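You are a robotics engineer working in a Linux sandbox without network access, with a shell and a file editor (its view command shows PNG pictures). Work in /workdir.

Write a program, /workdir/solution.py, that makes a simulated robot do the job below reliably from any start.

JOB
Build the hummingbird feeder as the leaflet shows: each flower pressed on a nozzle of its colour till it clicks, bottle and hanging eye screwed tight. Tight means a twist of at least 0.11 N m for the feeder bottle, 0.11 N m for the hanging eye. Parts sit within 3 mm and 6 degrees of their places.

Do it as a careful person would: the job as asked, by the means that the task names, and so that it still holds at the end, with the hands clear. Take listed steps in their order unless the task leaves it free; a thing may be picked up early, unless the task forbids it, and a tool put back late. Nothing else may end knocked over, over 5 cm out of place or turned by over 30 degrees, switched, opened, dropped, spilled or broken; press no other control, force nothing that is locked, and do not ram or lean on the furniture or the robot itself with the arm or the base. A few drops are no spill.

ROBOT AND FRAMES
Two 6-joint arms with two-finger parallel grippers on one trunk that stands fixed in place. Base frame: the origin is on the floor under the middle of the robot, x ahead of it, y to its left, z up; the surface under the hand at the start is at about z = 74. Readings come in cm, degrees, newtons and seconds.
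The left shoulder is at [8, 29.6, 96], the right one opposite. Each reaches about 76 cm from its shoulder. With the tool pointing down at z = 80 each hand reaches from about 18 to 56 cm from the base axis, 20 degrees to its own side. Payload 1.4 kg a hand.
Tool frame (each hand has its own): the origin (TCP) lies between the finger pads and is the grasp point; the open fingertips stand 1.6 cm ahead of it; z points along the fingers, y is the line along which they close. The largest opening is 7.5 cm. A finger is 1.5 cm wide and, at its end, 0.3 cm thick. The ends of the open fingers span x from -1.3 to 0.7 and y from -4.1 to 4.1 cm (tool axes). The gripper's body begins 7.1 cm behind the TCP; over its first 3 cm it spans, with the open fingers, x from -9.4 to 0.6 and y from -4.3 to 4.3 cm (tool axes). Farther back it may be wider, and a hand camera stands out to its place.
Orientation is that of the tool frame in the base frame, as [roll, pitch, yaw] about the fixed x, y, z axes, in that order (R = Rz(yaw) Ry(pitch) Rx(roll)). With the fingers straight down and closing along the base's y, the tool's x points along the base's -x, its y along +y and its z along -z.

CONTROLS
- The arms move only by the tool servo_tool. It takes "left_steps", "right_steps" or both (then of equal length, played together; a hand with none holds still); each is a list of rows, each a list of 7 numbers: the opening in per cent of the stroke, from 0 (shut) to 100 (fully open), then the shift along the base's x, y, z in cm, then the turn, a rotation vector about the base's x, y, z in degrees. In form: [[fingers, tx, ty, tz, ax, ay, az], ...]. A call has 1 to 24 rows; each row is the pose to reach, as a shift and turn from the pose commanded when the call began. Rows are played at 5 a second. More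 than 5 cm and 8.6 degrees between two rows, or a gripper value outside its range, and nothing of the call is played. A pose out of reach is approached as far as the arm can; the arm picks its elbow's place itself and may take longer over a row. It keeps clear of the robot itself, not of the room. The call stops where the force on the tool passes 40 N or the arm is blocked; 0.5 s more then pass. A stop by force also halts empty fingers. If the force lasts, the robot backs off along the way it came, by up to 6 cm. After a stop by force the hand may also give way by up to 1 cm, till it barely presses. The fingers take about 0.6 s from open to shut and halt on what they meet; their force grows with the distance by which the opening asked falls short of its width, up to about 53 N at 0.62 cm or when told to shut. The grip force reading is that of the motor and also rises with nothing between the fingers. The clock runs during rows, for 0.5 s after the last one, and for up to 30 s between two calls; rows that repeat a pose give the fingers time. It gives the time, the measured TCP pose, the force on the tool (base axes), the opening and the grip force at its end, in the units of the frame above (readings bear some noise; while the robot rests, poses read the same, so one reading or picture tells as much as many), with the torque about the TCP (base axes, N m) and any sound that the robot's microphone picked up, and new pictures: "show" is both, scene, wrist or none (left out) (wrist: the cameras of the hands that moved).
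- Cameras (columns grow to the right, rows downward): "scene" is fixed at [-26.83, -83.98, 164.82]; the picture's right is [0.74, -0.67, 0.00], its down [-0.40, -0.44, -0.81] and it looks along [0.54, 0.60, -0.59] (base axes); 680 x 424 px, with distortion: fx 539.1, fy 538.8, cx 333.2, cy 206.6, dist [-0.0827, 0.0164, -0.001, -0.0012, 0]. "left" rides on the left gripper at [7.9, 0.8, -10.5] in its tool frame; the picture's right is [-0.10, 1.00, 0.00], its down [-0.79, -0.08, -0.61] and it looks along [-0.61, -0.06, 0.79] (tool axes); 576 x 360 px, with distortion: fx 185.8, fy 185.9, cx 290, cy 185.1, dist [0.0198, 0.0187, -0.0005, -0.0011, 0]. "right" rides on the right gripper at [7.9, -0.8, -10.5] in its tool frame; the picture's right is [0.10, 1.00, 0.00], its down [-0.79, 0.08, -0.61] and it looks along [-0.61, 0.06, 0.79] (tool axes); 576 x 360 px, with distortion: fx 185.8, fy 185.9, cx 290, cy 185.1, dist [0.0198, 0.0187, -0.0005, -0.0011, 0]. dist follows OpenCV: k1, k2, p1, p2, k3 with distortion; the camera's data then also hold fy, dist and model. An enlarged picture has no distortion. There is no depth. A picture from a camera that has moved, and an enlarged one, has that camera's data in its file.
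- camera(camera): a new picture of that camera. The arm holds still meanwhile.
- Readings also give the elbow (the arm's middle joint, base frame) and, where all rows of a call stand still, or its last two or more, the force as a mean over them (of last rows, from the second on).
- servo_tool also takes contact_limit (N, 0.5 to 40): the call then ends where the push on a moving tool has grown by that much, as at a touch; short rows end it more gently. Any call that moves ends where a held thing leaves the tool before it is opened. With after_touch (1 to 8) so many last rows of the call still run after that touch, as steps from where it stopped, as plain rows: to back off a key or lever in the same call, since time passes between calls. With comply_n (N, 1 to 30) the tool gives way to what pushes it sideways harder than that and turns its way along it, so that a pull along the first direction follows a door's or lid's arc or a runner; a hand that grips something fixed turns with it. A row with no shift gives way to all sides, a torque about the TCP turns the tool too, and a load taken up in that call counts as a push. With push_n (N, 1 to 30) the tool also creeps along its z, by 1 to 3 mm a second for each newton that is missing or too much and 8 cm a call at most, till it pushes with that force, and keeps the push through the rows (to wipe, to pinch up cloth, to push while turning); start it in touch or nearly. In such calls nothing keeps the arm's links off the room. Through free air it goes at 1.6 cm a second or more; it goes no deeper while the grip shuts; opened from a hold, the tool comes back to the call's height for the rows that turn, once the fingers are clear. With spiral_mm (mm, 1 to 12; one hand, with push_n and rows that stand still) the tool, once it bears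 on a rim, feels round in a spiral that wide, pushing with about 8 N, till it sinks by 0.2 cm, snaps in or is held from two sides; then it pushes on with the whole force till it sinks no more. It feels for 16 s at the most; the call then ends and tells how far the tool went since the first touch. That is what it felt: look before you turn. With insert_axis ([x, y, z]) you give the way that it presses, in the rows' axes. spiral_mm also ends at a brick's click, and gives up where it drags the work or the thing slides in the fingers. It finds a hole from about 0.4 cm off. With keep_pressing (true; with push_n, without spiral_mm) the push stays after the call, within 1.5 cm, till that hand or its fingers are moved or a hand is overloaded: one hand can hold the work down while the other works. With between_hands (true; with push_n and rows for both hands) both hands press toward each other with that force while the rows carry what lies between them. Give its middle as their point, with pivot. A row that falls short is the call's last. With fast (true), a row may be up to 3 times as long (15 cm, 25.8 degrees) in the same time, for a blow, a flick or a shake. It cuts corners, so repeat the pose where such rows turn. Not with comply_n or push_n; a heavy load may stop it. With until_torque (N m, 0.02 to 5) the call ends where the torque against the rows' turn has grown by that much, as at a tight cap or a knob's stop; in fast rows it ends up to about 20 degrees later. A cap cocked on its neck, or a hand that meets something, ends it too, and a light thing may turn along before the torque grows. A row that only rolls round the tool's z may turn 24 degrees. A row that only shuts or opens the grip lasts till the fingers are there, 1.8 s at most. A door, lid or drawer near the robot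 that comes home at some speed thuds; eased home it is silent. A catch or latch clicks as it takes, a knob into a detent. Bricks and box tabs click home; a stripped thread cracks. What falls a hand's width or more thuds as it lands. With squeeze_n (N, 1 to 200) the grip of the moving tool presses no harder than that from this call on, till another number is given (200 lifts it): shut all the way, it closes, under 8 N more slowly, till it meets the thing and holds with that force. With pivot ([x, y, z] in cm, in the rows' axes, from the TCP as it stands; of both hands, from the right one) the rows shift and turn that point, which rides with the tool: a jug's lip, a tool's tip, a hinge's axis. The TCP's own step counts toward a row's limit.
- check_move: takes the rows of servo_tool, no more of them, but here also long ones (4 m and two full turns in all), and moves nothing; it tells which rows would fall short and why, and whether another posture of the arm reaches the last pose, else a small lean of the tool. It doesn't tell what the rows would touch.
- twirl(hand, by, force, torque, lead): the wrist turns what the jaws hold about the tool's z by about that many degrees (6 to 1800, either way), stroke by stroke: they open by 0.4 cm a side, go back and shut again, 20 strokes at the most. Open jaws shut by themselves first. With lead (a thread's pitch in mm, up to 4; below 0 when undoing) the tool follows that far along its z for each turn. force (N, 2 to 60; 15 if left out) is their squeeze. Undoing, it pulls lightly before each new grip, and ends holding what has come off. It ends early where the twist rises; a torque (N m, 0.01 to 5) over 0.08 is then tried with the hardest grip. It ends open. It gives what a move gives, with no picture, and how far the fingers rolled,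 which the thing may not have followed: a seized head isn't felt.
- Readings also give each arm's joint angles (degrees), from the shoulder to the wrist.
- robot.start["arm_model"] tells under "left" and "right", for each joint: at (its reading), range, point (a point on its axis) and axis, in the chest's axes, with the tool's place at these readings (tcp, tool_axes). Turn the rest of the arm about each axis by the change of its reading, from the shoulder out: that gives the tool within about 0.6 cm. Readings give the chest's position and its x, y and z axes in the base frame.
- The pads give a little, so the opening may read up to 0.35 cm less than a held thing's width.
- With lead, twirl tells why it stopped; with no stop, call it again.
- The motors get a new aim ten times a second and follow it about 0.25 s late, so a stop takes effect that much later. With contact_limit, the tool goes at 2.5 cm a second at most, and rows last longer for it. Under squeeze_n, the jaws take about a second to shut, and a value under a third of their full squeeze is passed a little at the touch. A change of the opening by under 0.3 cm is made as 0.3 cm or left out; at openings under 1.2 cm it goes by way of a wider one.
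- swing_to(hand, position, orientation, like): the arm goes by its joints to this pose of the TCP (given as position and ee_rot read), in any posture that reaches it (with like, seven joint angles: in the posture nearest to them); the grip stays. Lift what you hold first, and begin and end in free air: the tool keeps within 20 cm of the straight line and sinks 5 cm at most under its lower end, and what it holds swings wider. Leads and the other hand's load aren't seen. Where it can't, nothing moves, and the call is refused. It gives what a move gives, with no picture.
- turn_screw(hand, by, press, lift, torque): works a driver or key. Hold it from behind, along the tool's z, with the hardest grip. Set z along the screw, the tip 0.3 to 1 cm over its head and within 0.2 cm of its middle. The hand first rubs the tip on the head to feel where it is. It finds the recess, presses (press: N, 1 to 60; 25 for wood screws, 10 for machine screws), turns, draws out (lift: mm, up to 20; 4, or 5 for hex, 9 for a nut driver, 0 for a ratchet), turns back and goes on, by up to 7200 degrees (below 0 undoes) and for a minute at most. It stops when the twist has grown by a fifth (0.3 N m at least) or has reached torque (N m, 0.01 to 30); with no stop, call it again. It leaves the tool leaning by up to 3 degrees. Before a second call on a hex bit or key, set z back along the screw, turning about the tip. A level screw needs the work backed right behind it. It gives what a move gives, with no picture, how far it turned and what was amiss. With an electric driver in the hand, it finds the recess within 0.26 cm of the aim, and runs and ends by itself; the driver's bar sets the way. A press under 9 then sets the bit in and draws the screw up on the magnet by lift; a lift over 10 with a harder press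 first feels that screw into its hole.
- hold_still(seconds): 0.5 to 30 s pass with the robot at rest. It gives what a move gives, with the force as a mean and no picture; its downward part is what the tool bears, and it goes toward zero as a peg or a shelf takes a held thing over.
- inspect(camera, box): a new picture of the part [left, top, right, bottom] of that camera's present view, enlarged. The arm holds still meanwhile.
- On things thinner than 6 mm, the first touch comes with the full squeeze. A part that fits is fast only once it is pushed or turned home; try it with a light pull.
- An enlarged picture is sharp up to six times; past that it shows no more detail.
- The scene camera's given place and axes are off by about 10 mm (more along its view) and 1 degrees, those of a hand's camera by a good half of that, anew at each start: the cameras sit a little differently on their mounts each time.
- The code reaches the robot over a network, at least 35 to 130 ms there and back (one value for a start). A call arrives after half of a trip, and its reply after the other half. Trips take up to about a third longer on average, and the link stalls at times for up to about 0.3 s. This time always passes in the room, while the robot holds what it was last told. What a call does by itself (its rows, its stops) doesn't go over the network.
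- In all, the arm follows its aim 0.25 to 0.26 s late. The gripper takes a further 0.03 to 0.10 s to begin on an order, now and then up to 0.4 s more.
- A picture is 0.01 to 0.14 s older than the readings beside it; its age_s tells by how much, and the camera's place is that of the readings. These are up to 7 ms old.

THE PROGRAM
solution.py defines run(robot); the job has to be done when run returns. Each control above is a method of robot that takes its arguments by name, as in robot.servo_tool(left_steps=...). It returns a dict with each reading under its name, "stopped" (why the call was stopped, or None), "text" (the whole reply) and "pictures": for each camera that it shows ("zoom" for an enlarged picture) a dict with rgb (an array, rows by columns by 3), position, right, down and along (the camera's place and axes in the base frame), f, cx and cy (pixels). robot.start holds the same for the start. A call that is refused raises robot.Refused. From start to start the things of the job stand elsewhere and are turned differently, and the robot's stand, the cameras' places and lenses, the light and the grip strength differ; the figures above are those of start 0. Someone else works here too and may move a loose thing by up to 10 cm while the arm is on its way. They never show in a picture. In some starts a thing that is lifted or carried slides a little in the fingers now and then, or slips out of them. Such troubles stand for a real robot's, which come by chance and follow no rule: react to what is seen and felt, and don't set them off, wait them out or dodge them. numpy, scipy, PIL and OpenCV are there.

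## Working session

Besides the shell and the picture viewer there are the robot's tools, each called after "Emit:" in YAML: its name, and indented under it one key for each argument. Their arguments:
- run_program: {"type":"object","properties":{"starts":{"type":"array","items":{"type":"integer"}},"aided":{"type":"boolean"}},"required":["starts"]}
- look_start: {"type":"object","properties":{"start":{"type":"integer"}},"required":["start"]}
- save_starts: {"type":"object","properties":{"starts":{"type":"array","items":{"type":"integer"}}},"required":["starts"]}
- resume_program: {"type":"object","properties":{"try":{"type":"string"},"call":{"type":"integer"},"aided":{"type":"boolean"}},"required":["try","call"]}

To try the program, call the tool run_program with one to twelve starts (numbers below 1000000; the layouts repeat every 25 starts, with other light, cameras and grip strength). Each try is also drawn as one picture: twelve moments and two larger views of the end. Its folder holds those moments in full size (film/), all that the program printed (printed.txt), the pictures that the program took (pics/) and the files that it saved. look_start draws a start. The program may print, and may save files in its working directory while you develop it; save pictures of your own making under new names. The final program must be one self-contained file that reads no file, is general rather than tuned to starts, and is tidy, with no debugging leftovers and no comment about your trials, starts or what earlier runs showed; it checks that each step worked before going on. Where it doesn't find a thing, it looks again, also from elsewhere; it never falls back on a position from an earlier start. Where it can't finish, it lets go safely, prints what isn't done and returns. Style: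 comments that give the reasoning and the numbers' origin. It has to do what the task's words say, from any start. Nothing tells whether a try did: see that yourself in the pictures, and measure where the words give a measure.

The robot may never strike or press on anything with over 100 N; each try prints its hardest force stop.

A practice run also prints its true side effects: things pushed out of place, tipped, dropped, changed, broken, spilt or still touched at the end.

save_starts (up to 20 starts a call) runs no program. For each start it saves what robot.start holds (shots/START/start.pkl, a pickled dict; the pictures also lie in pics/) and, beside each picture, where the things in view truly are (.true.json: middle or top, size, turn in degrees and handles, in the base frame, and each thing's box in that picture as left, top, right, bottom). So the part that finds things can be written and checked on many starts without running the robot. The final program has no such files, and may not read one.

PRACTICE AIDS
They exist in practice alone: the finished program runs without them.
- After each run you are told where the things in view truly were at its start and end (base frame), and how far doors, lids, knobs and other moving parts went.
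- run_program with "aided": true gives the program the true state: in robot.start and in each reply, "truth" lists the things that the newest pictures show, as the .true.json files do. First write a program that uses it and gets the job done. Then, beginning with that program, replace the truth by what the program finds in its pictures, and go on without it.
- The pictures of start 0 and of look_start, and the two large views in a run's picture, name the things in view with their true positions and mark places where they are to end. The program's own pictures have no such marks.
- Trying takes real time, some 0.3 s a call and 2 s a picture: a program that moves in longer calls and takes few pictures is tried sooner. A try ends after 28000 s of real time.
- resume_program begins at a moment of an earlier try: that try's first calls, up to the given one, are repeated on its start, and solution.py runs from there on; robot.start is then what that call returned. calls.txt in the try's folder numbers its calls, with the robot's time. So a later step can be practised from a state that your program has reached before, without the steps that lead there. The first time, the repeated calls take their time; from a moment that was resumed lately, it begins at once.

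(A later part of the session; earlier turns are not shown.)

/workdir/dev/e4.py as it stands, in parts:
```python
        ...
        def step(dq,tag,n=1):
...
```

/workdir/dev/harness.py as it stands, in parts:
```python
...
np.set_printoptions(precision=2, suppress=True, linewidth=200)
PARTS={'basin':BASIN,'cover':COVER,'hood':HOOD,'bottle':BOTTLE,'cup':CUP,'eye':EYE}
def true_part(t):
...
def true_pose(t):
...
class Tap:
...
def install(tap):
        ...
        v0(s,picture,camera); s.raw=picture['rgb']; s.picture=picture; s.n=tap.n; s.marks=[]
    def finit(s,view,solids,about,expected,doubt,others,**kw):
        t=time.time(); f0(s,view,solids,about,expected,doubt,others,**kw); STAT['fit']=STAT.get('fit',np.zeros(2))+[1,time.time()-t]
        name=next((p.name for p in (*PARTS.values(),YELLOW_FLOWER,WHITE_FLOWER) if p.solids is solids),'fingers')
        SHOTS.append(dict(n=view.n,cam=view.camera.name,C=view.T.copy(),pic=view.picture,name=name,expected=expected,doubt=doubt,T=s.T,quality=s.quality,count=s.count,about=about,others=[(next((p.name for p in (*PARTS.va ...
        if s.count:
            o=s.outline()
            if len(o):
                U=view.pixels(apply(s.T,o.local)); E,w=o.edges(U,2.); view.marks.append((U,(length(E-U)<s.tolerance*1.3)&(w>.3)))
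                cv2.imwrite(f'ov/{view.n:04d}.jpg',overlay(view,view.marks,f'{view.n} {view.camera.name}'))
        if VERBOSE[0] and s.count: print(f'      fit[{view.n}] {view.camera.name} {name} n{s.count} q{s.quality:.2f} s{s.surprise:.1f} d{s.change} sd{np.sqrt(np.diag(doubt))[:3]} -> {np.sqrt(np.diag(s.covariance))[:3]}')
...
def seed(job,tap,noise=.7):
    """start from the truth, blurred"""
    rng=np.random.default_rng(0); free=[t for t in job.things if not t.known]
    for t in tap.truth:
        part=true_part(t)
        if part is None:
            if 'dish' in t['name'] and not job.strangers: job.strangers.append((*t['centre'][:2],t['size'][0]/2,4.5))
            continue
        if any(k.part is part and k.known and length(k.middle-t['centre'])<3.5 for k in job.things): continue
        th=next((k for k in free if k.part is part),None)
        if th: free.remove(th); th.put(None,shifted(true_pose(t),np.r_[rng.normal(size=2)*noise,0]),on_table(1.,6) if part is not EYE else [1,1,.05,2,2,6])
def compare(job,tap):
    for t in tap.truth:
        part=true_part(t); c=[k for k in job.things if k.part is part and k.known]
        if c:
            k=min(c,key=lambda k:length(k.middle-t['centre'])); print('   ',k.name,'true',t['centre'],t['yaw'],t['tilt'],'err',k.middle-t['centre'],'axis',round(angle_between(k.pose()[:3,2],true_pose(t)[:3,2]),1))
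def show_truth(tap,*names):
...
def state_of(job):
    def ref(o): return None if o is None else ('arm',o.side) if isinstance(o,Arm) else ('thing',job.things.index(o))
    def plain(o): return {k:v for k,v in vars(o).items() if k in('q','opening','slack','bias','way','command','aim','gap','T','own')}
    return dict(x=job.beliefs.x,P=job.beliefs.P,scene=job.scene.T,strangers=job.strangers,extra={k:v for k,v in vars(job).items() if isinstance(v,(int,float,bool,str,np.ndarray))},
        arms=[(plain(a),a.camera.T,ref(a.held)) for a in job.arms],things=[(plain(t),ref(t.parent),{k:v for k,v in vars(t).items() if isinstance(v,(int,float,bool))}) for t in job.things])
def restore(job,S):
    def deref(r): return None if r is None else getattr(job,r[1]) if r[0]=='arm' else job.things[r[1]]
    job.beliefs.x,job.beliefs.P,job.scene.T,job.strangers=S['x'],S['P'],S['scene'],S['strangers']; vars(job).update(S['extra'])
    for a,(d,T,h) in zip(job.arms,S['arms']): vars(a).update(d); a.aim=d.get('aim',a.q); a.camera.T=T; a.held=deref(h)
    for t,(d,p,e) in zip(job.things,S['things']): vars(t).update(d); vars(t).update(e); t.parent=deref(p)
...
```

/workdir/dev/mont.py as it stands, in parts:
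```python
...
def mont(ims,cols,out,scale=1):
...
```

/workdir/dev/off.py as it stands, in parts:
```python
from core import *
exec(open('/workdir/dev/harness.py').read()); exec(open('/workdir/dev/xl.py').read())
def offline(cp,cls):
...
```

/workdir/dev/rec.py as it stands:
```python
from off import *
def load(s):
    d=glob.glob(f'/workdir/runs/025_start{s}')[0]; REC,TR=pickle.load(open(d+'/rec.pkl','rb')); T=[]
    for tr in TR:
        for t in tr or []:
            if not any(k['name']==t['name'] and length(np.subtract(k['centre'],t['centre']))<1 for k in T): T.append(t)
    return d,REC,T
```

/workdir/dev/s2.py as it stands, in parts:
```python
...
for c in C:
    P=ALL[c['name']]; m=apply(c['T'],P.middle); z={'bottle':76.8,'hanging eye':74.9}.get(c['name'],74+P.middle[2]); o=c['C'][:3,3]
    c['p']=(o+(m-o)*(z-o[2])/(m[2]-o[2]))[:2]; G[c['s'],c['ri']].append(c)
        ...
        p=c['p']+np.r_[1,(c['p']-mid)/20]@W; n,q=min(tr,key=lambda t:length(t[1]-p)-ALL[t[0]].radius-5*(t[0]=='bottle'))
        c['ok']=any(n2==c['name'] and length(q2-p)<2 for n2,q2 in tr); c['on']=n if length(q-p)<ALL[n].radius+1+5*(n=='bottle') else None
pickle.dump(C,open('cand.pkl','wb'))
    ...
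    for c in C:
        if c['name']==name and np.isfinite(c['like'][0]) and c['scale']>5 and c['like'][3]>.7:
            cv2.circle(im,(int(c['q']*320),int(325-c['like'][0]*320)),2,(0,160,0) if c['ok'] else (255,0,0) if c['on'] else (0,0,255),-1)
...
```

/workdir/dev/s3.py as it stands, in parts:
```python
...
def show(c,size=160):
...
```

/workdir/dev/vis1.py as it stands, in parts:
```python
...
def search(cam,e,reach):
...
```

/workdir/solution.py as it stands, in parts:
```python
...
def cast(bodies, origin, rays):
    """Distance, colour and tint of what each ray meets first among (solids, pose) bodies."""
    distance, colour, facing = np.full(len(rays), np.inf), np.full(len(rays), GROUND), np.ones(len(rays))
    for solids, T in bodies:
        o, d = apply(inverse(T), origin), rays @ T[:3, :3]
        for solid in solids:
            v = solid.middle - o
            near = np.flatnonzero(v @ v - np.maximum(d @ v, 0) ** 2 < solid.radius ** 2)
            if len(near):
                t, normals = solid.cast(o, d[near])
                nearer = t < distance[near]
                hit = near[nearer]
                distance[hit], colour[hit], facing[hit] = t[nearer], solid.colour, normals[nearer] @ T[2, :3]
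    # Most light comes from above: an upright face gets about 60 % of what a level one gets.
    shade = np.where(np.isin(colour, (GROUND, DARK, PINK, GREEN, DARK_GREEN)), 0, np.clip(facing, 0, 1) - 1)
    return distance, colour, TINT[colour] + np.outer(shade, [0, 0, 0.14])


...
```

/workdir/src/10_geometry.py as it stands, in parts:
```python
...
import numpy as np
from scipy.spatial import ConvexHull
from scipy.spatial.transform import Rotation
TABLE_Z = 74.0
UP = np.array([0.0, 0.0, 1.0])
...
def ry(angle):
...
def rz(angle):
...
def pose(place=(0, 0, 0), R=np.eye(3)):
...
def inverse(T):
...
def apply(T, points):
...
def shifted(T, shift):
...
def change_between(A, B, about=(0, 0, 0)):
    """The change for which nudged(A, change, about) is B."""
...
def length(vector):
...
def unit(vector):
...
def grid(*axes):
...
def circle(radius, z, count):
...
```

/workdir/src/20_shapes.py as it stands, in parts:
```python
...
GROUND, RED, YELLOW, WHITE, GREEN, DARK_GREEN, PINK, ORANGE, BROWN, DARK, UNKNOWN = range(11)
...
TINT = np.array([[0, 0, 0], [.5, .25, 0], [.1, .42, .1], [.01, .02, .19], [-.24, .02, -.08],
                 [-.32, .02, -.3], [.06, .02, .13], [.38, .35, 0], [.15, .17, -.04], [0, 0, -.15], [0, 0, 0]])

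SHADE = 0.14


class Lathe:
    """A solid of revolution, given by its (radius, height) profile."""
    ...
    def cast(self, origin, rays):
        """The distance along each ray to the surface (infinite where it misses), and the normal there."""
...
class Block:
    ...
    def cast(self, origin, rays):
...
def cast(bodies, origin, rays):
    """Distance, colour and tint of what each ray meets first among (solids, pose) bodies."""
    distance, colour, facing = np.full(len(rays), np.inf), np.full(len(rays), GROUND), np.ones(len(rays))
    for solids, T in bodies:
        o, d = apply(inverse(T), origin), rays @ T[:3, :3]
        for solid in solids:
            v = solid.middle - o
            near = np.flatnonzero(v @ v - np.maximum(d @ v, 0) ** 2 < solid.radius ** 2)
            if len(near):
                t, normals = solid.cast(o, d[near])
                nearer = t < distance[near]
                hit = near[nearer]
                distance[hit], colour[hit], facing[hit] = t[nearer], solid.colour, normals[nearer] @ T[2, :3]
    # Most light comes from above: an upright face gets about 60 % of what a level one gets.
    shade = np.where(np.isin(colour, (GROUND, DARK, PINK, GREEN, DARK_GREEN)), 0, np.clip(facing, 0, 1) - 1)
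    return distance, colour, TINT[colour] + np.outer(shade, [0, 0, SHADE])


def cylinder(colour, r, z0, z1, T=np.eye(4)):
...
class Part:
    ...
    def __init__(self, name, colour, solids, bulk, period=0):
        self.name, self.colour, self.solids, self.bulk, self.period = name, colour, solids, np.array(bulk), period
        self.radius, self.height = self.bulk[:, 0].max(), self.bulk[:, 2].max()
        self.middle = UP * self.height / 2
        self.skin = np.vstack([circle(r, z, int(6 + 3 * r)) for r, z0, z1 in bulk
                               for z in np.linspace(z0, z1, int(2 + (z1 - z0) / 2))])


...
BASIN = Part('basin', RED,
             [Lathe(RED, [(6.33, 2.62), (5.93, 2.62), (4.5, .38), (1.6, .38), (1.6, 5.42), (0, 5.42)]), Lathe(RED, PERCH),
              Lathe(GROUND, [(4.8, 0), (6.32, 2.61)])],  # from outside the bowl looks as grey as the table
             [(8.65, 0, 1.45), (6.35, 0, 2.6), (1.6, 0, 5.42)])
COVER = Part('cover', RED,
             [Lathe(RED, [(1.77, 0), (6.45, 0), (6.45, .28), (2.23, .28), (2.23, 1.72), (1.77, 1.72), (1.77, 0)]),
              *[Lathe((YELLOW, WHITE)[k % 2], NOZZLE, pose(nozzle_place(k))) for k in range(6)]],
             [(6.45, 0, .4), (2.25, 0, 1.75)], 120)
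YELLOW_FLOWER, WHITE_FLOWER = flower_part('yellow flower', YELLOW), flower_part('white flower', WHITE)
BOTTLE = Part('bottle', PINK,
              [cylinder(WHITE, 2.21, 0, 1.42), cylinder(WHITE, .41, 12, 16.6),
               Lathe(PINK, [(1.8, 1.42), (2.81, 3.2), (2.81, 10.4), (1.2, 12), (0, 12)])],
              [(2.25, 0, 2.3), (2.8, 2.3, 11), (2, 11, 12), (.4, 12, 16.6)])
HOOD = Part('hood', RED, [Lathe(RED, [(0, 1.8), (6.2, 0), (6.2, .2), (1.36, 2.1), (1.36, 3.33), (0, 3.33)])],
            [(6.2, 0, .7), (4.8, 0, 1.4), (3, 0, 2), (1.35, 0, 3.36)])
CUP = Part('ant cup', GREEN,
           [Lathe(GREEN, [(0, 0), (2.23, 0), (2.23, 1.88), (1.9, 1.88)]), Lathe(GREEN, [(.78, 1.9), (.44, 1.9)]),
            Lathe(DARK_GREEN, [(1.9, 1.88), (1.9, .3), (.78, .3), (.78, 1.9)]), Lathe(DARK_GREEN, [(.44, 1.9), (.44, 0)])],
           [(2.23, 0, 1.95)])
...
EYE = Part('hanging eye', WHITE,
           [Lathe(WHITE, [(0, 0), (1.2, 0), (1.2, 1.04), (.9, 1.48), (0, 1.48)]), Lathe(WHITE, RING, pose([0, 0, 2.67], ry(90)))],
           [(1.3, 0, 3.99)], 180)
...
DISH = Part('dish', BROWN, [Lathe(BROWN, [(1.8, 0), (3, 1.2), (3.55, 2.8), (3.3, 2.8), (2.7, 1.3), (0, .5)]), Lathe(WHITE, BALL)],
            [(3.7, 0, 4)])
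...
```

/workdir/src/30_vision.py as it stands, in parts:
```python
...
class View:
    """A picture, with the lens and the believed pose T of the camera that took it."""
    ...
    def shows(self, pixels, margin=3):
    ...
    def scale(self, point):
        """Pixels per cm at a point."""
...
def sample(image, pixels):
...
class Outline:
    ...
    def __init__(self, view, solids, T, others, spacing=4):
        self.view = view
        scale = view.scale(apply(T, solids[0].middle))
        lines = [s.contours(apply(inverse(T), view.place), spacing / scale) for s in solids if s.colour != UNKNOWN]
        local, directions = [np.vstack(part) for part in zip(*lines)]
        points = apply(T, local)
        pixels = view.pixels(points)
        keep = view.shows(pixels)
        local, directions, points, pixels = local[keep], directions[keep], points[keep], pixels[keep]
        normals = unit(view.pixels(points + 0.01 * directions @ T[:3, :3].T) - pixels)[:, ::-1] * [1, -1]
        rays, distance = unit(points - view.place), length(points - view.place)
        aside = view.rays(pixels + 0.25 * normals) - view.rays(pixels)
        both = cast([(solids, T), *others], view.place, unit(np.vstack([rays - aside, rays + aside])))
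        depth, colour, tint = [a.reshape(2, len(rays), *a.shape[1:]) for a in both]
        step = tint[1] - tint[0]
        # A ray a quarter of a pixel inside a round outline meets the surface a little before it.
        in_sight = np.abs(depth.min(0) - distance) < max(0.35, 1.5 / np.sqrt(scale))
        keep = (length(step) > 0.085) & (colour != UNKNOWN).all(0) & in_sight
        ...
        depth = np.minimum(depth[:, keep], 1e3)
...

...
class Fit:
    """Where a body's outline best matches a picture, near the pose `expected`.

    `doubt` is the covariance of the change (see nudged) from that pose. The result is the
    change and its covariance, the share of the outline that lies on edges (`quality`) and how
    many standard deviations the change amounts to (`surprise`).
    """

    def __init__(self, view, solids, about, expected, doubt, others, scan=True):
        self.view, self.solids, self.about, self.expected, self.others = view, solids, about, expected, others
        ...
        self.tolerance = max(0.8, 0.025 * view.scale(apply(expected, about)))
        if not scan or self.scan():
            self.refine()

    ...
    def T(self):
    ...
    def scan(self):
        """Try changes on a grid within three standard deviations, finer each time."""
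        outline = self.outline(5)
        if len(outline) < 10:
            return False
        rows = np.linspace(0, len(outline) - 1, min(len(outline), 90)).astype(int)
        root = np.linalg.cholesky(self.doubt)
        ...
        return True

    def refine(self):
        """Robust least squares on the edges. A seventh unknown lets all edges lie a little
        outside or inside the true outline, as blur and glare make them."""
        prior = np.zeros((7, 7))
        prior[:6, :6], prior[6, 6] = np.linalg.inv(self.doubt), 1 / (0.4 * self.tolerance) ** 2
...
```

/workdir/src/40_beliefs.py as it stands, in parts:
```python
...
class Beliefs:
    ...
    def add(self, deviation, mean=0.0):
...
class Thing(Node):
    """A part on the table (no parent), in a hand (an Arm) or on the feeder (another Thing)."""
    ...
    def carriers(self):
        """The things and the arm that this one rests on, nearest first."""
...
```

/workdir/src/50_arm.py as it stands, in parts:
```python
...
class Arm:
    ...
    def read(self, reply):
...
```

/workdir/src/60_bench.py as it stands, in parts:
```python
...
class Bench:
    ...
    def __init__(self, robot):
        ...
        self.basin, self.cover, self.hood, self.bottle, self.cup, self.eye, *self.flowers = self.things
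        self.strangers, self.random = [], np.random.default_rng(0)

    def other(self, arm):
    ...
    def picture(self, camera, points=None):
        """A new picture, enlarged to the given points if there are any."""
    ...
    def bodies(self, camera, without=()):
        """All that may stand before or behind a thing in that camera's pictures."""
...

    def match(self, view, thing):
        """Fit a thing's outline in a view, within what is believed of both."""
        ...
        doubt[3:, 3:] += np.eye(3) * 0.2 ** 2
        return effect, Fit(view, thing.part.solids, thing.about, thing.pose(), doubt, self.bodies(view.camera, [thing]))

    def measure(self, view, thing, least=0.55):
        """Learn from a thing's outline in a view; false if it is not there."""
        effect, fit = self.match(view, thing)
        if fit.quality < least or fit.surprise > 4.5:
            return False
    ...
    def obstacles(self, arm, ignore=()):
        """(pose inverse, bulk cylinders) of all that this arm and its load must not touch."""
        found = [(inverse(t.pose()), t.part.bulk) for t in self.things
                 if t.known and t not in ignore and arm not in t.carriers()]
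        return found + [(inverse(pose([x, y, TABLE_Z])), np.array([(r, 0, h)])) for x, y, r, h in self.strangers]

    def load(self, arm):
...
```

```bash
cd /workdir; python3 - <<'E'
p='src/20_shapes.py'; s=open(p).read()
s=s.replace("SHADE = 0.14\n\n\n","").replace("np.outer(shade, [0, 0, SHADE])","np.outer(shade, [0, 0, 0.14])")
s=s.replace("""        self.middle = UP * self.height / 2
""","""        r, z0, z1 = self.bulk.T
        self.middle = UP * np.average((z0 + z1) / 2, weights=r * (z1 - z0))
""")
open(p,'w').write(s)
p='src/30_vision.py'; s=open(p).read()
s=s.replace("""    `doubt` is the covariance of the change (see nudged) from that pose. The result is the
    change and its covariance, the share of the outline that lies on edges (`quality`) and how
    many standard deviations the change amounts to (`surprise`).
""","""    `doubt` is the covariance of the change (see nudged) from that pose; `seen` is a pose that
    is already known to match roughly. The result is the change and its covariance, the share of
    the outline that lies on edges (`quality`) and how many standard deviations the change
    amounts to (`surprise`).
""")
s=s.replace("others, scan=True):","others, seen=None):")
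s=s.replace("""        if not scan or self.scan():
            self.refine()""","""        if seen is not None:
            self.change = change_between(expected, seen, about)
        if seen is not None or self.scan():
            self.refine()""")
s=s.replace("""        if len(outline) < 10:
            return False
        rows""","""        if len(outline) < 10:
            return False
        rows""")
s=s.replace("prior = np.zeros((7, 7))","prior = np.zeros((7, 7))")
s=s.replace("""        pixels = view.pixels(points)
        keep = view.shows(pixels)
""","""        pixels = view.pixels(points)
        keep = view.shows(pixels)
""")
open(p,'w').write(s)
p='src/60_bench.py'; s=open(p).read()
s=s.replace("""        self.strangers, self.random = [], np.random.default_rng(0)
""","""        self.dish = Thing(self.beliefs, DISH)
        self.things.append(self.dish)
        self.random = np.random.default_rng(0)
""")
s=s.replace("""        found = [(inverse(t.pose()), t.part.bulk) for t in self.things
                 if t.known and t not in ignore and arm not in t.carriers()]
        return found + [(inverse(pose([x, y, TABLE_Z])), np.array([(r, 0, h)])) for x, y, r, h in self.strangers]
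""","""        return [(inverse(t.pose()), t.part.bulk) for t in self.things
                if t.known and t not in ignore and arm not in t.carriers()]
""")
s=s.replace("def match(self, view, thing):","def match(self, view, thing, seen=None):")
s=s.replace("""        return effect, Fit(view, thing.part.solids, thing.about, thing.pose(), doubt, self.bodies(view.camera, [thing]))
""","""        others = self.bodies(view.camera, [thing])
        return effect, Fit(view, thing.part.solids, thing.about, thing.pose(), doubt, others, seen)
""")
s=s.replace("def measure(self, view, thing, least=0.55):","def measure(self, view, thing, least=0.55, seen=None):").replace("effect, fit = self.match(view, thing)\n","effect, fit = self.match(view, thing, seen)\n")
open(p,'w').write(s)
p='dev/harness.py'; s=open(p).read()
s=s.replace("def finit(s,view,solids,about,expected,doubt,others,**kw):","def finit(s,view,solids,about,expected,doubt,others,seen=None):").replace("others,**kw);","others,seen);")
s=s.replace(",strangers=job.strangers","").replace("job.beliefs.x,job.beliefs.P,job.scene.T,job.strangers=S['x'],S['P'],S['scene'],S['strangers']","n=len(S['x']); job.beliefs.x[:n],job.beliefs.P[:n,:n],job.scene.T=S['x'],S['P'],S['scene']")
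s=s.replace("'cup':CUP,'eye':EYE}","'cup':CUP,'eye':EYE,'dish':DISH}")
s=s.replace("""            if 'dish' in t['name'] and not job.strangers: job.strangers.append((*t['centre'][:2],t['size'][0]/2,4.5))
""","")
s=s.replace("'err',k.middle-t['centre']","'err',k.middle-apply(true_pose(t),k.about)")
open(p,'w').write(s)
E
cat > src/35_search.py <<'E'


# ---------------------------------------------------------------- searching

CELL = 0.4
TABLE_CELLS = grid(np.arange(18, 82, CELL), np.arange(-62, 62, CELL), [TABLE_Z]).reshape(160, -1, 3)


def resting(tilt, height):
    """A part at rest on the table: the tilt of its axis and the height of its foot."""
    return pose([0, 0, TABLE_Z + height], ry(tilt))


# The ways in which parts come to rest, the most upright first. They follow from the shapes.
STANDING = resting(0, 0)
FLOWER_RESTS = [STANDING, resting(71, .85), resting(180, 2.03)]
RESTS = {BASIN: [STANDING], COVER: [STANDING], HOOD: [STANDING], DISH: [STANDING],
         CUP: [STANDING, resting(90, 2.23), resting(180, 1.9)], YELLOW_FLOWER: FLOWER_RESTS, WHITE_FLOWER: FLOWER_RESTS,
         BOTTLE: [STANDING, resting(90, 2.81)], EYE: [STANDING, resting(106, 1.45)]}
# The least quality and likeness for a find, in the order of search. A plain shape also fits on
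# a richer one (the hood on the cover, the eye on a flower or the ball), so rich ones come first.
FOUND = {BASIN: (.6, .7), COVER: (.62, .7), HOOD: (.7, .91), CUP: (.58, .7), YELLOW_FLOWER: (.58, .75),
         DISH: (.28, .62), BOTTLE: (.6, .45), WHITE_FLOWER: (.64, .5), EYE: (.64, .45)}


def blobs(view, part, z):
    """Places at the height z where a view has a patch of the part's colour and size, best first."""
    places = TABLE_CELLS + (z - TABLE_Z) * UP
    pixels, tint = view.pixels(places), TINT[part.colour]
    colour = sample(view.tints, pixels) @ tint / (tint @ tint)
    inner, outer = [cv2.GaussianBlur(colour, (0, 0), share * min(part.radius, 6) / CELL) for share in (0.45, 1.3)]
    merit = inner - outer
    peaks = (merit == cv2.dilate(merit, np.ones((7, 7)))) & view.shows(pixels) & (merit > 0.09)
    return places[peaks][np.argsort(-merit[peaks])]


def likeness(view, part, T, others):
    """The correlation of the tints in and round a part with those that it should have there.

    It is 0 if more than 40 % of the part is hidden or outside the picture.
    """
    corners, margin = view.pixels(apply(T, part.skin)), 0.8 * view.scale(T[:3, 3]) + 2
    pixels = grid(*np.linspace(corners.min(0) - margin, corners.max(0) + margin, 44).T)
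    rays = view.rays(pixels)
    distance, colour, expected = cast([(part.solids, T)], view.place, rays)
    other_distance, other_colour, _ = cast(others, view.place, rays)
    free = view.shows(pixels, 0) & ((other_distance > distance) | (other_colour == GROUND))
    inside = colour != GROUND
    if (free & inside).sum() <= 0.6 * inside.sum() or (free & ~inside).sum() < 10:
        return 0.0
    seen = sample(view.tints, pixels[None])[0]
    seen = seen - np.median(seen[free & ~inside], 0)
    weights = [1, 1, 0.7]  # sun and shadow make brightness less telling than colour
    return unit((seen[free] * weights).ravel()) @ unit((expected[free] * weights).ravel())


def fit_at(view, part, rest, place, others):
    """The best fit of a part that rests with its middle near a place, turned in any way."""
    period = part.period if abs(rest[2, 2]) > 0.99 else 360
    count = max(1, int(np.ceil(period / 40)))
    # A camera that is two degrees off misjudges the distance of a place on the table by 5 %.
    ray = place - view.place
    doubt = np.diag([0.2 + 0.1 * max(2 * part.radius, part.height)] * 3 + [2, 2, 1 + period / count / 4]) ** 2
    doubt[:3, :3] += np.outer(ray, ray) * 0.05 ** 2
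    turns = [pose(R=rz(period * k / count)) @ rest for k in range(count)]
    fits = [Fit(view, part.solids, part.middle, shifted(T, place - apply(T, part.middle)), doubt, others) for T in turns]
    best = max(fits, key=lambda fit: fit.quality)
    return max(best, Fit(view, part.solids, part.middle, best.T, doubt / 4, others), key=lambda fit: fit.quality)
E
cat > dev/s6.py <<'E'
from rec import *
ALL['dish']=DISH
out=[]
for s in map(int,sys.argv[2:]):
    d,REC,TR=load(s); job=offline(d+'/cp_cal.pkl',Bench); t0=time.time()
    for ri,r in enumerate(REC):
        if r['label'] in('scene2','scene'): continue
        for a,q,g in zip(job.arms,r['q'],r['gap']): a.q,a.gap=q,g
        cam={'scene':job.scene,'left':job.left.camera,'right':job.right.camera}[r['cam']]
        v=View(r['pic'],cam); others=job.bodies(cam); taken=[]
        for part,(lq,ll) in FOUND.items():
            rest=RESTS[part][1 if part in(BOTTLE,EYE) else 0]; z=apply(rest,part.middle)[2]
            P=blobs(v,part,z)
            if not len(P): continue
            P=P[cast(others,v.place,unit(P-v.place))[1]==GROUND]
            for p in P[:5 if 'flower' in part.name or part is EYE else 3]:
                if v.scale(p)<3 or cast(taken,v.place,unit(p-v.place)[None])[0][0]<1e3: continue
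                f=fit_at(v,part,rest,p,others)
                if f.quality<.25: continue
                l=likeness(v,part,f.T,others); hit=f.quality>lq and l>ll
                out.append(dict(s=s,ri=ri,label=r['label'],name=part.name,q=f.quality,n=f.count,T=f.T,scale=v.scale(p),like=(l,0,0,1),C=v.T,hit=hit))
                if hit: taken.append(([cylinder(RED,*b) for b in part.bulk],f.T)); others=others+[(part.solids,f.T)]
    print(s,len(out),round(time.time()-t0),flush=True)
pickle.dump(out,open(f'/workdir/dev/cand{sys.argv[1]}.pkl','wb'))
E
cd dev; export OMP_NUM_THREADS=1; (python3 s6.py a 25 26 27 28 29 30 &  python3 s6.py b 31 32 33 34 35 36; wait) 2>&1 | tail -4
sed -i "s/c\['scale'\]>5 and/c['scale']>3 and/; s/z={'bottle':76.8,'hanging eye':74.9}.get(c\['name'\],74+P.middle\[2\])/m=apply(c['T'],UP*P.height\/2); z={'bottle':76.8,'hanging eye':74.9}.get(c['name'],74+P.height\/2)/" s2.py; python3 s2.py
```

```text
    job=cls(type('R',(),dict(start=st))); restore(job,S); return job
                                          ~~~~~~~^^^^^^^
  File "<string>", line 98, in restore
ValueError: could not broadcast input array from shape (158,) into shape (152,)
```

View /workdir/pics/a.png

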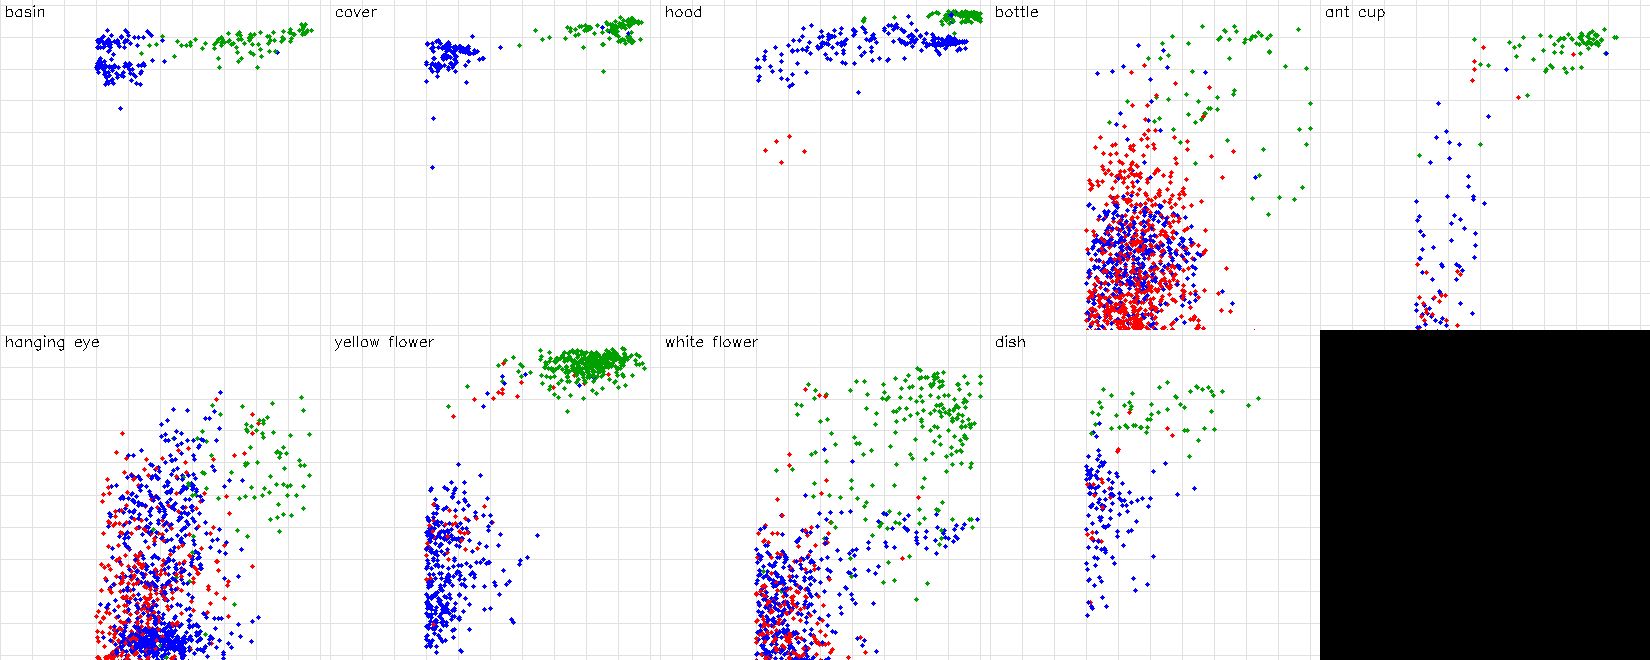

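```bash
cd /workdir; python3 - <<'E'
p='dev/harness.py'; s=open(p).read()
s=s.replace("n=len(S['x']); job.beliefs.x[:n],job.beliefs.P[:n,:n],job.scene.T=S['x'],S['P'],S['scene']","job.beliefs.x,job.beliefs.P,job.scene.T=S['x'],S['P'],S['scene']\n    if len(S['things'])==12: job.dish.own=job.beliefs.add(np.zeros(6))\n    pass")
open(p,'w').write(s)
E
cd dev; export OMP_NUM_THREADS=1; (python3 s6.py a 25 26 27 28 29 30 &  python3 s6.py b 31 32 33 34 35 36; wait) 2>&1 | tail -4; python3 s2.py; cat > s7.py <<'E'
from s3 import *
from collections import Counter
for s in range(25,37):
    H=[c for c in C if c['s']==s and c['hit']]; sc=[c for c in H if c['label'].startswith('patch')]
    n=lambda cs: {k:len({tuple(min((t['centre'] for t in TR if true_part(t) is ALL[k]),key=lambda t:length(t[:2]-c['p']))) for c in cs if c['name']==k and c['ok']}) for k in ALL}
    TR=load(s)[2]; miss=lambda cs: [k for k,v in n(cs).items() if v<(3 if 'flower' in k else 1)]
    print(s,'scene misses',miss(sc),'all misses',miss(H),'false',[(c['label'],c['name'],c['on']) for c in H if not c['ok']])
mont([show(c,170) for c in C if c['hit'] and not c['ok']][:40],10,'../pics/b.png')
E
python3 s7.py 2>&1 | grep -v Warn
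```

```text
29 1665 87
35 1632 80
30 1982 82
36 1972 84
25 scene misses ['white flower'] all misses ['white flower'] false [('patch5', 'bottle', None), ('left0', 'cover', 'cover'), ('left1', 'bottle', None), ('leftz', 'hanging eye', None), ('left2', 'ant cup', None), ('left3', 'hood', 'basin'), ('left3', 'hood', 'hood'), ('left3', 'dish', None), ('left3', 'bottle', None), ('left3', 'bottle', 'bottle'), ('left3', 'hanging eye', None), ('right0', 'hanging eye', None), ('right1', 'cover', 'cover'), ('rightz', 'dish', None), ('rightz', 'bottle', None), ('right2', 'cover', 'cover'), ('right2', 'yellow flower', None), ('right3', 'cover', 'cover'), ('right3', 'yellow flower', None), ('right3', 'bottle', None)]
26 scene misses [] all misses [] false [('left1', 'hanging eye', 'hanging eye'), ('left3', 'bottle', None), ('rightz', 'bottle', None), ('rightz', 'bottle', None)]
27 scene misses ['hanging eye'] all misses ['hanging eye'] false [('left0', 'yellow flower', None), ('left1', 'hood', None), ('left1', 'yellow flower', None), ('leftz', 'hood', None), ('leftz', 'yellow flower', None), ('leftz', 'white flower', None), ('left3', 'basin', 'basin'), ('left3', 'ant cup', None), ('left3', 'dish', None), ('right0', 'hood', 'hood'), ('right1', 'hood', 'hood'), ('right1', 'yellow flower', None), ('rightz', 'hood', 'hood'), ('rightz', 'hanging eye', None), ('right2', 'cover', 'cover'), ('right3', 'yellow flower', None)]
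28 scene misses [] all misses [] false [('patch0', 'hanging eye', None), ('left0', 'hanging eye', None), ('left1', 'bottle', None), ('left3', 'bottle', None), ('right1', 'bottle', None), ('right2', 'basin', 'basin'), ('right2', 'yellow flower', 'yellow flower')]
29 scene misses ['bottle', 'yellow flower', 'white flower'] all misses ['white flower'] false [('left2', 'ant cup', 'ant cup'), ('right1', 'yellow flower', None), ('right1', 'yellow flower', 'yellow flower')]
30 scene misses [] all misses [] false [('leftz', 'bottle', None), ('right1', 'hanging eye', 'white flower'), ('right2', 'basin', 'basin'), ('right3', 'basin', 'basin'), ('right3', 'hood', 'hood')]
31 scene misses ['white flower'] all misses [] false [('left1', 'hood', 'hood'), ('left3', 'hood', None), ('left3', 'ant cup', None), ('left3', 'dish', None)]
32 scene misses ['white flower'] all misses ['white flower'] false [('left2', 'yellow flower', 'yellow flower'), ('left3', 'hood', 'hood'), ('left3', 'yellow flower', 'yellow flower'), ('left3', 'bottle', None), ('rightz', 'ant cup', 'ant cup'), ('right2', 'bottle', None), ('right3', 'dish', None), ('right3', 'bottle', None)]
33 scene misses ['bottle', 'ant cup', 'hanging eye', 'yellow flower', 'white flower'] all misses [] false []
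34 scene misses ['white flower'] all misses ['white flower'] false [('left3', 'hanging eye', 'white flower'), ('right2', 'hanging eye', 'white flower'), ('right2', 'hanging eye', 'white flower')]
35 scene misses [] all misses [] false [('patch1', 'bottle', None), ('left0', 'hanging eye', 'white flower'), ('left3', 'bottle', None), ('rightz', 'dish', None), ('right2', 'dish', 'cover'), ('right2', 'hanging eye', 'dish'), ('right2', 'hanging eye', 'white flower')]
36 scene misses ['white flower'] all misses [] false [('left0', 'hanging eye', 'white flower'), ('left3', 'bottle', None), ('right0', 'hanging eye', 'dish'), ('right1', 'hood', 'hood'), ('right1', 'hanging eye', 'white flower'), ('rightz', 'hood', 'hood'), ('right2', 'yellow flower', 'yellow flower'), ('right2', 'hanging eye', None), ('right3', 'yellow flower', None), ('right3', 'yellow flower', 'yellow flower'), ('right3', 'hanging eye', None)]
```

View /workdir/pics/a.png

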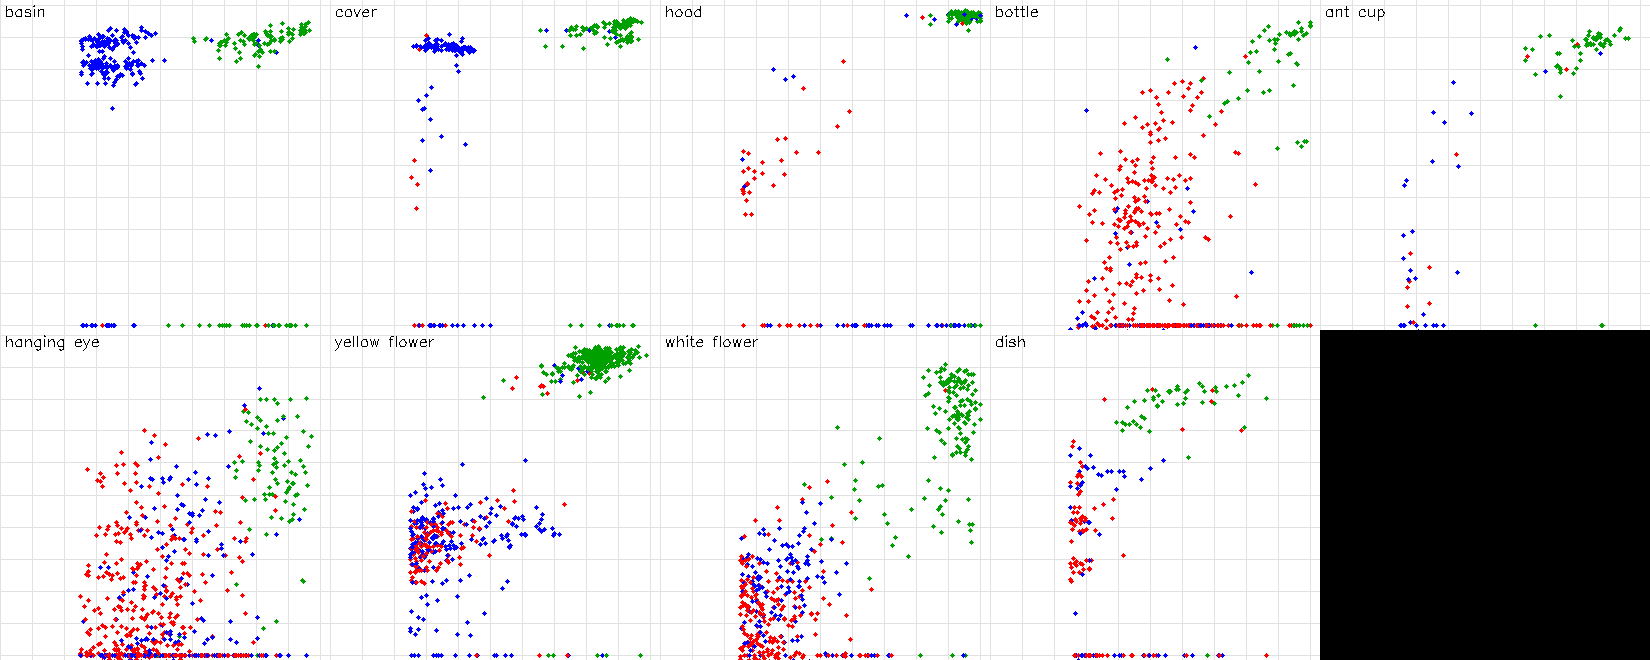

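View /workdir/pics/b.png

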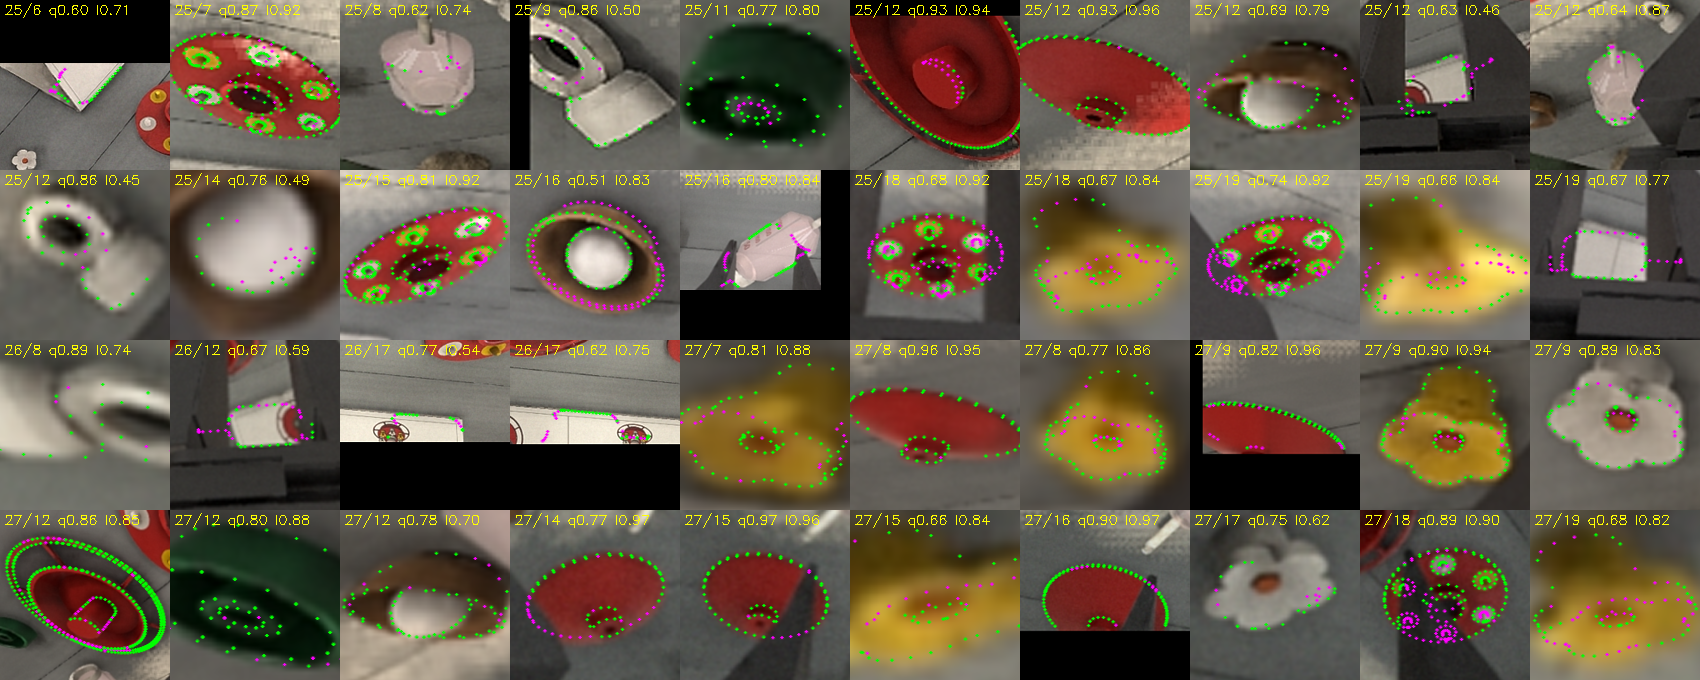

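```bash
cd /workdir; python3 - <<'E'
p='src/35_search.py'; s=open(p).read()
old=s[s.index("    colour = sample(view.tints, pixels) @"):s.index("    peaks = ")]
s=s.replace(old,"""    size = min(part.radius, 6) / CELL
    colour = cv2.GaussianBlur(sample(view.tints, pixels) @ tint / (tint @ tint), (0, 0), 0.4 * size)
    # A patch stands out from two thirds of its surroundings; a sunbeam or the leaflet's edge does not.
    around = [shift(colour, step[:2], order=0, mode='nearest') for step in circle(1.9 * size, 0, 12)]
    merit = colour - np.sort(around, 0)[-4]
""")
s=s.replace("if (free & inside).sum() <= 0.6 * inside.sum()","if (free & inside).sum() <= 0.75 * inside.sum()").replace("more than 40 % of","more than a quarter of")
s=s.replace("BOTTLE: (.6, .45), WHITE_FLOWER: (.64, .5), EYE: (.64, .45)","BOTTLE: (.7, .45), WHITE_FLOWER: (.72, .25), EYE: (.72, .2)").replace("DISH: (.28, .62)","DISH: (.3, .66)")
open(p,'w').write(s)
p='src/10_geometry.py'; s=open(p).read()
s=s.replace("from scipy.spatial import ConvexHull","from scipy import ndimage\nfrom scipy.spatial import ConvexHull")
open(p,'w').write(s)
p='src/35_search.py'; s=open(p).read()
s=s.replace("[shift(colour","[ndimage.shift(colour")
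open(p,'w').write(s)
p='dev/s6.py'; s=open(p).read()
s=s.replace("P[:5 if 'flower' in part.name or part is EYE else 3]","P[:10 if 'flower' in part.name or part is EYE else 4]").replace("v.scale(p)<3 or","v.scale(p)<(6 if part is EYE else 3) or")
open(p,'w').write(s)
p='dev/s2.py'; s=open(p).read()
s=s.replace("length(q2-p)<2 for","length(q2-p)<(2.5 if c['label'].startswith('patch') else 3+.12*length(c['T'][:2,3]-c['C'][:2,3])) for")
open(p,'w').write(s)
E
cd dev; export OMP_NUM_THREADS=1; (python3 s6.py a 25 26 27 28 29 30 &  python3 s6.py b 31 32 33 34 35 36; wait) 2>&1 | tail -2; python3 s2.py;python3 s7.py 2>&1 | grep -v Warn; python3 -c "
import cv2,numpy as np
a,b=cv2.imread('../pics/a.png'),cv2.imread('../pics/b.png'); w=max(a.shape[1],b.shape[1]); p=lambda i:np.pad(i,((0,0),(0,w-i.shape[1]),(0,0)))
cv2.imwrite('../pics/a.png',np.vstack([p(a),p(b)]))"
```

```text
Still running in the background as job /tmp/bash_jobs.1000/fb4c9bbe3e3b (pid 4250).
```

View /workdir/pics/a.png

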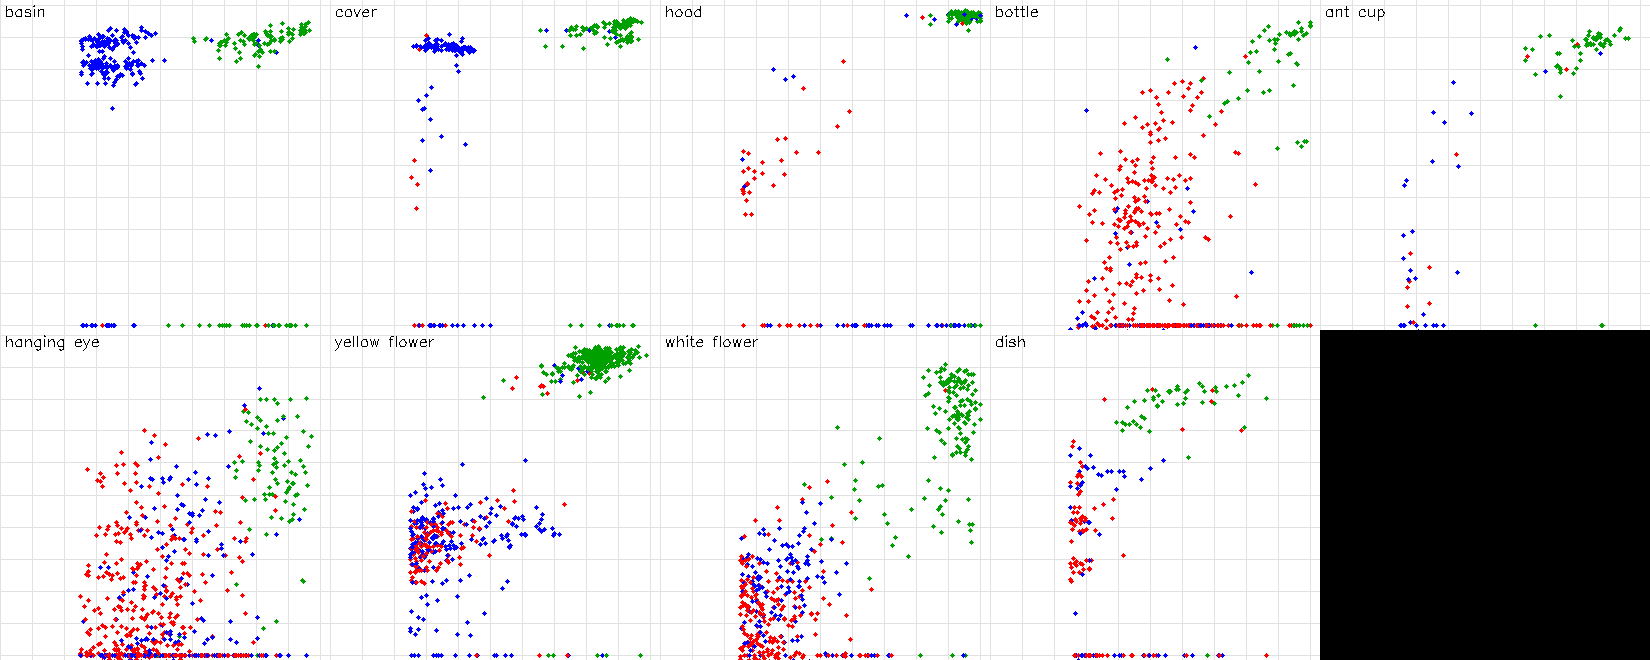

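```bash
cat /tmp/bash_jobs.1000/fb4c9bbe3e3b/stdout
```

```text
30 2579 119
36 2697 127
25 scene misses [] all misses [] false [('left3', 'dish', None), ('rightz', 'dish', None), ('rightz', 'bottle', None)]
26 scene misses [] all misses [] false []
27 scene misses ['hanging eye'] all misses [] false [('patch4', 'hanging eye', 'bottle'), ('rightz', 'dish', None), ('right3', 'yellow flower', None)]
28 scene misses [] all misses [] false []
29 scene misses ['bottle', 'yellow flower'] all misses [] false []
30 scene misses [] all misses [] false []
31 scene misses ['white flower'] all misses [] false [('left3', 'dish', None), ('right1', 'hood', 'basin')]
32 scene misses [] all misses [] false [('leftz', 'white flower', None), ('leftz', 'white flower', None), ('right3', 'dish', None)]
33 scene misses ['bottle', 'ant cup', 'yellow flower', 'white flower'] all misses [] false []
34 scene misses [] all misses [] false [('rightz', 'dish', None)]
35 scene misses [] all misses [] false [('rightz', 'dish', None)]
36 scene misses [] all misses [] false []
```

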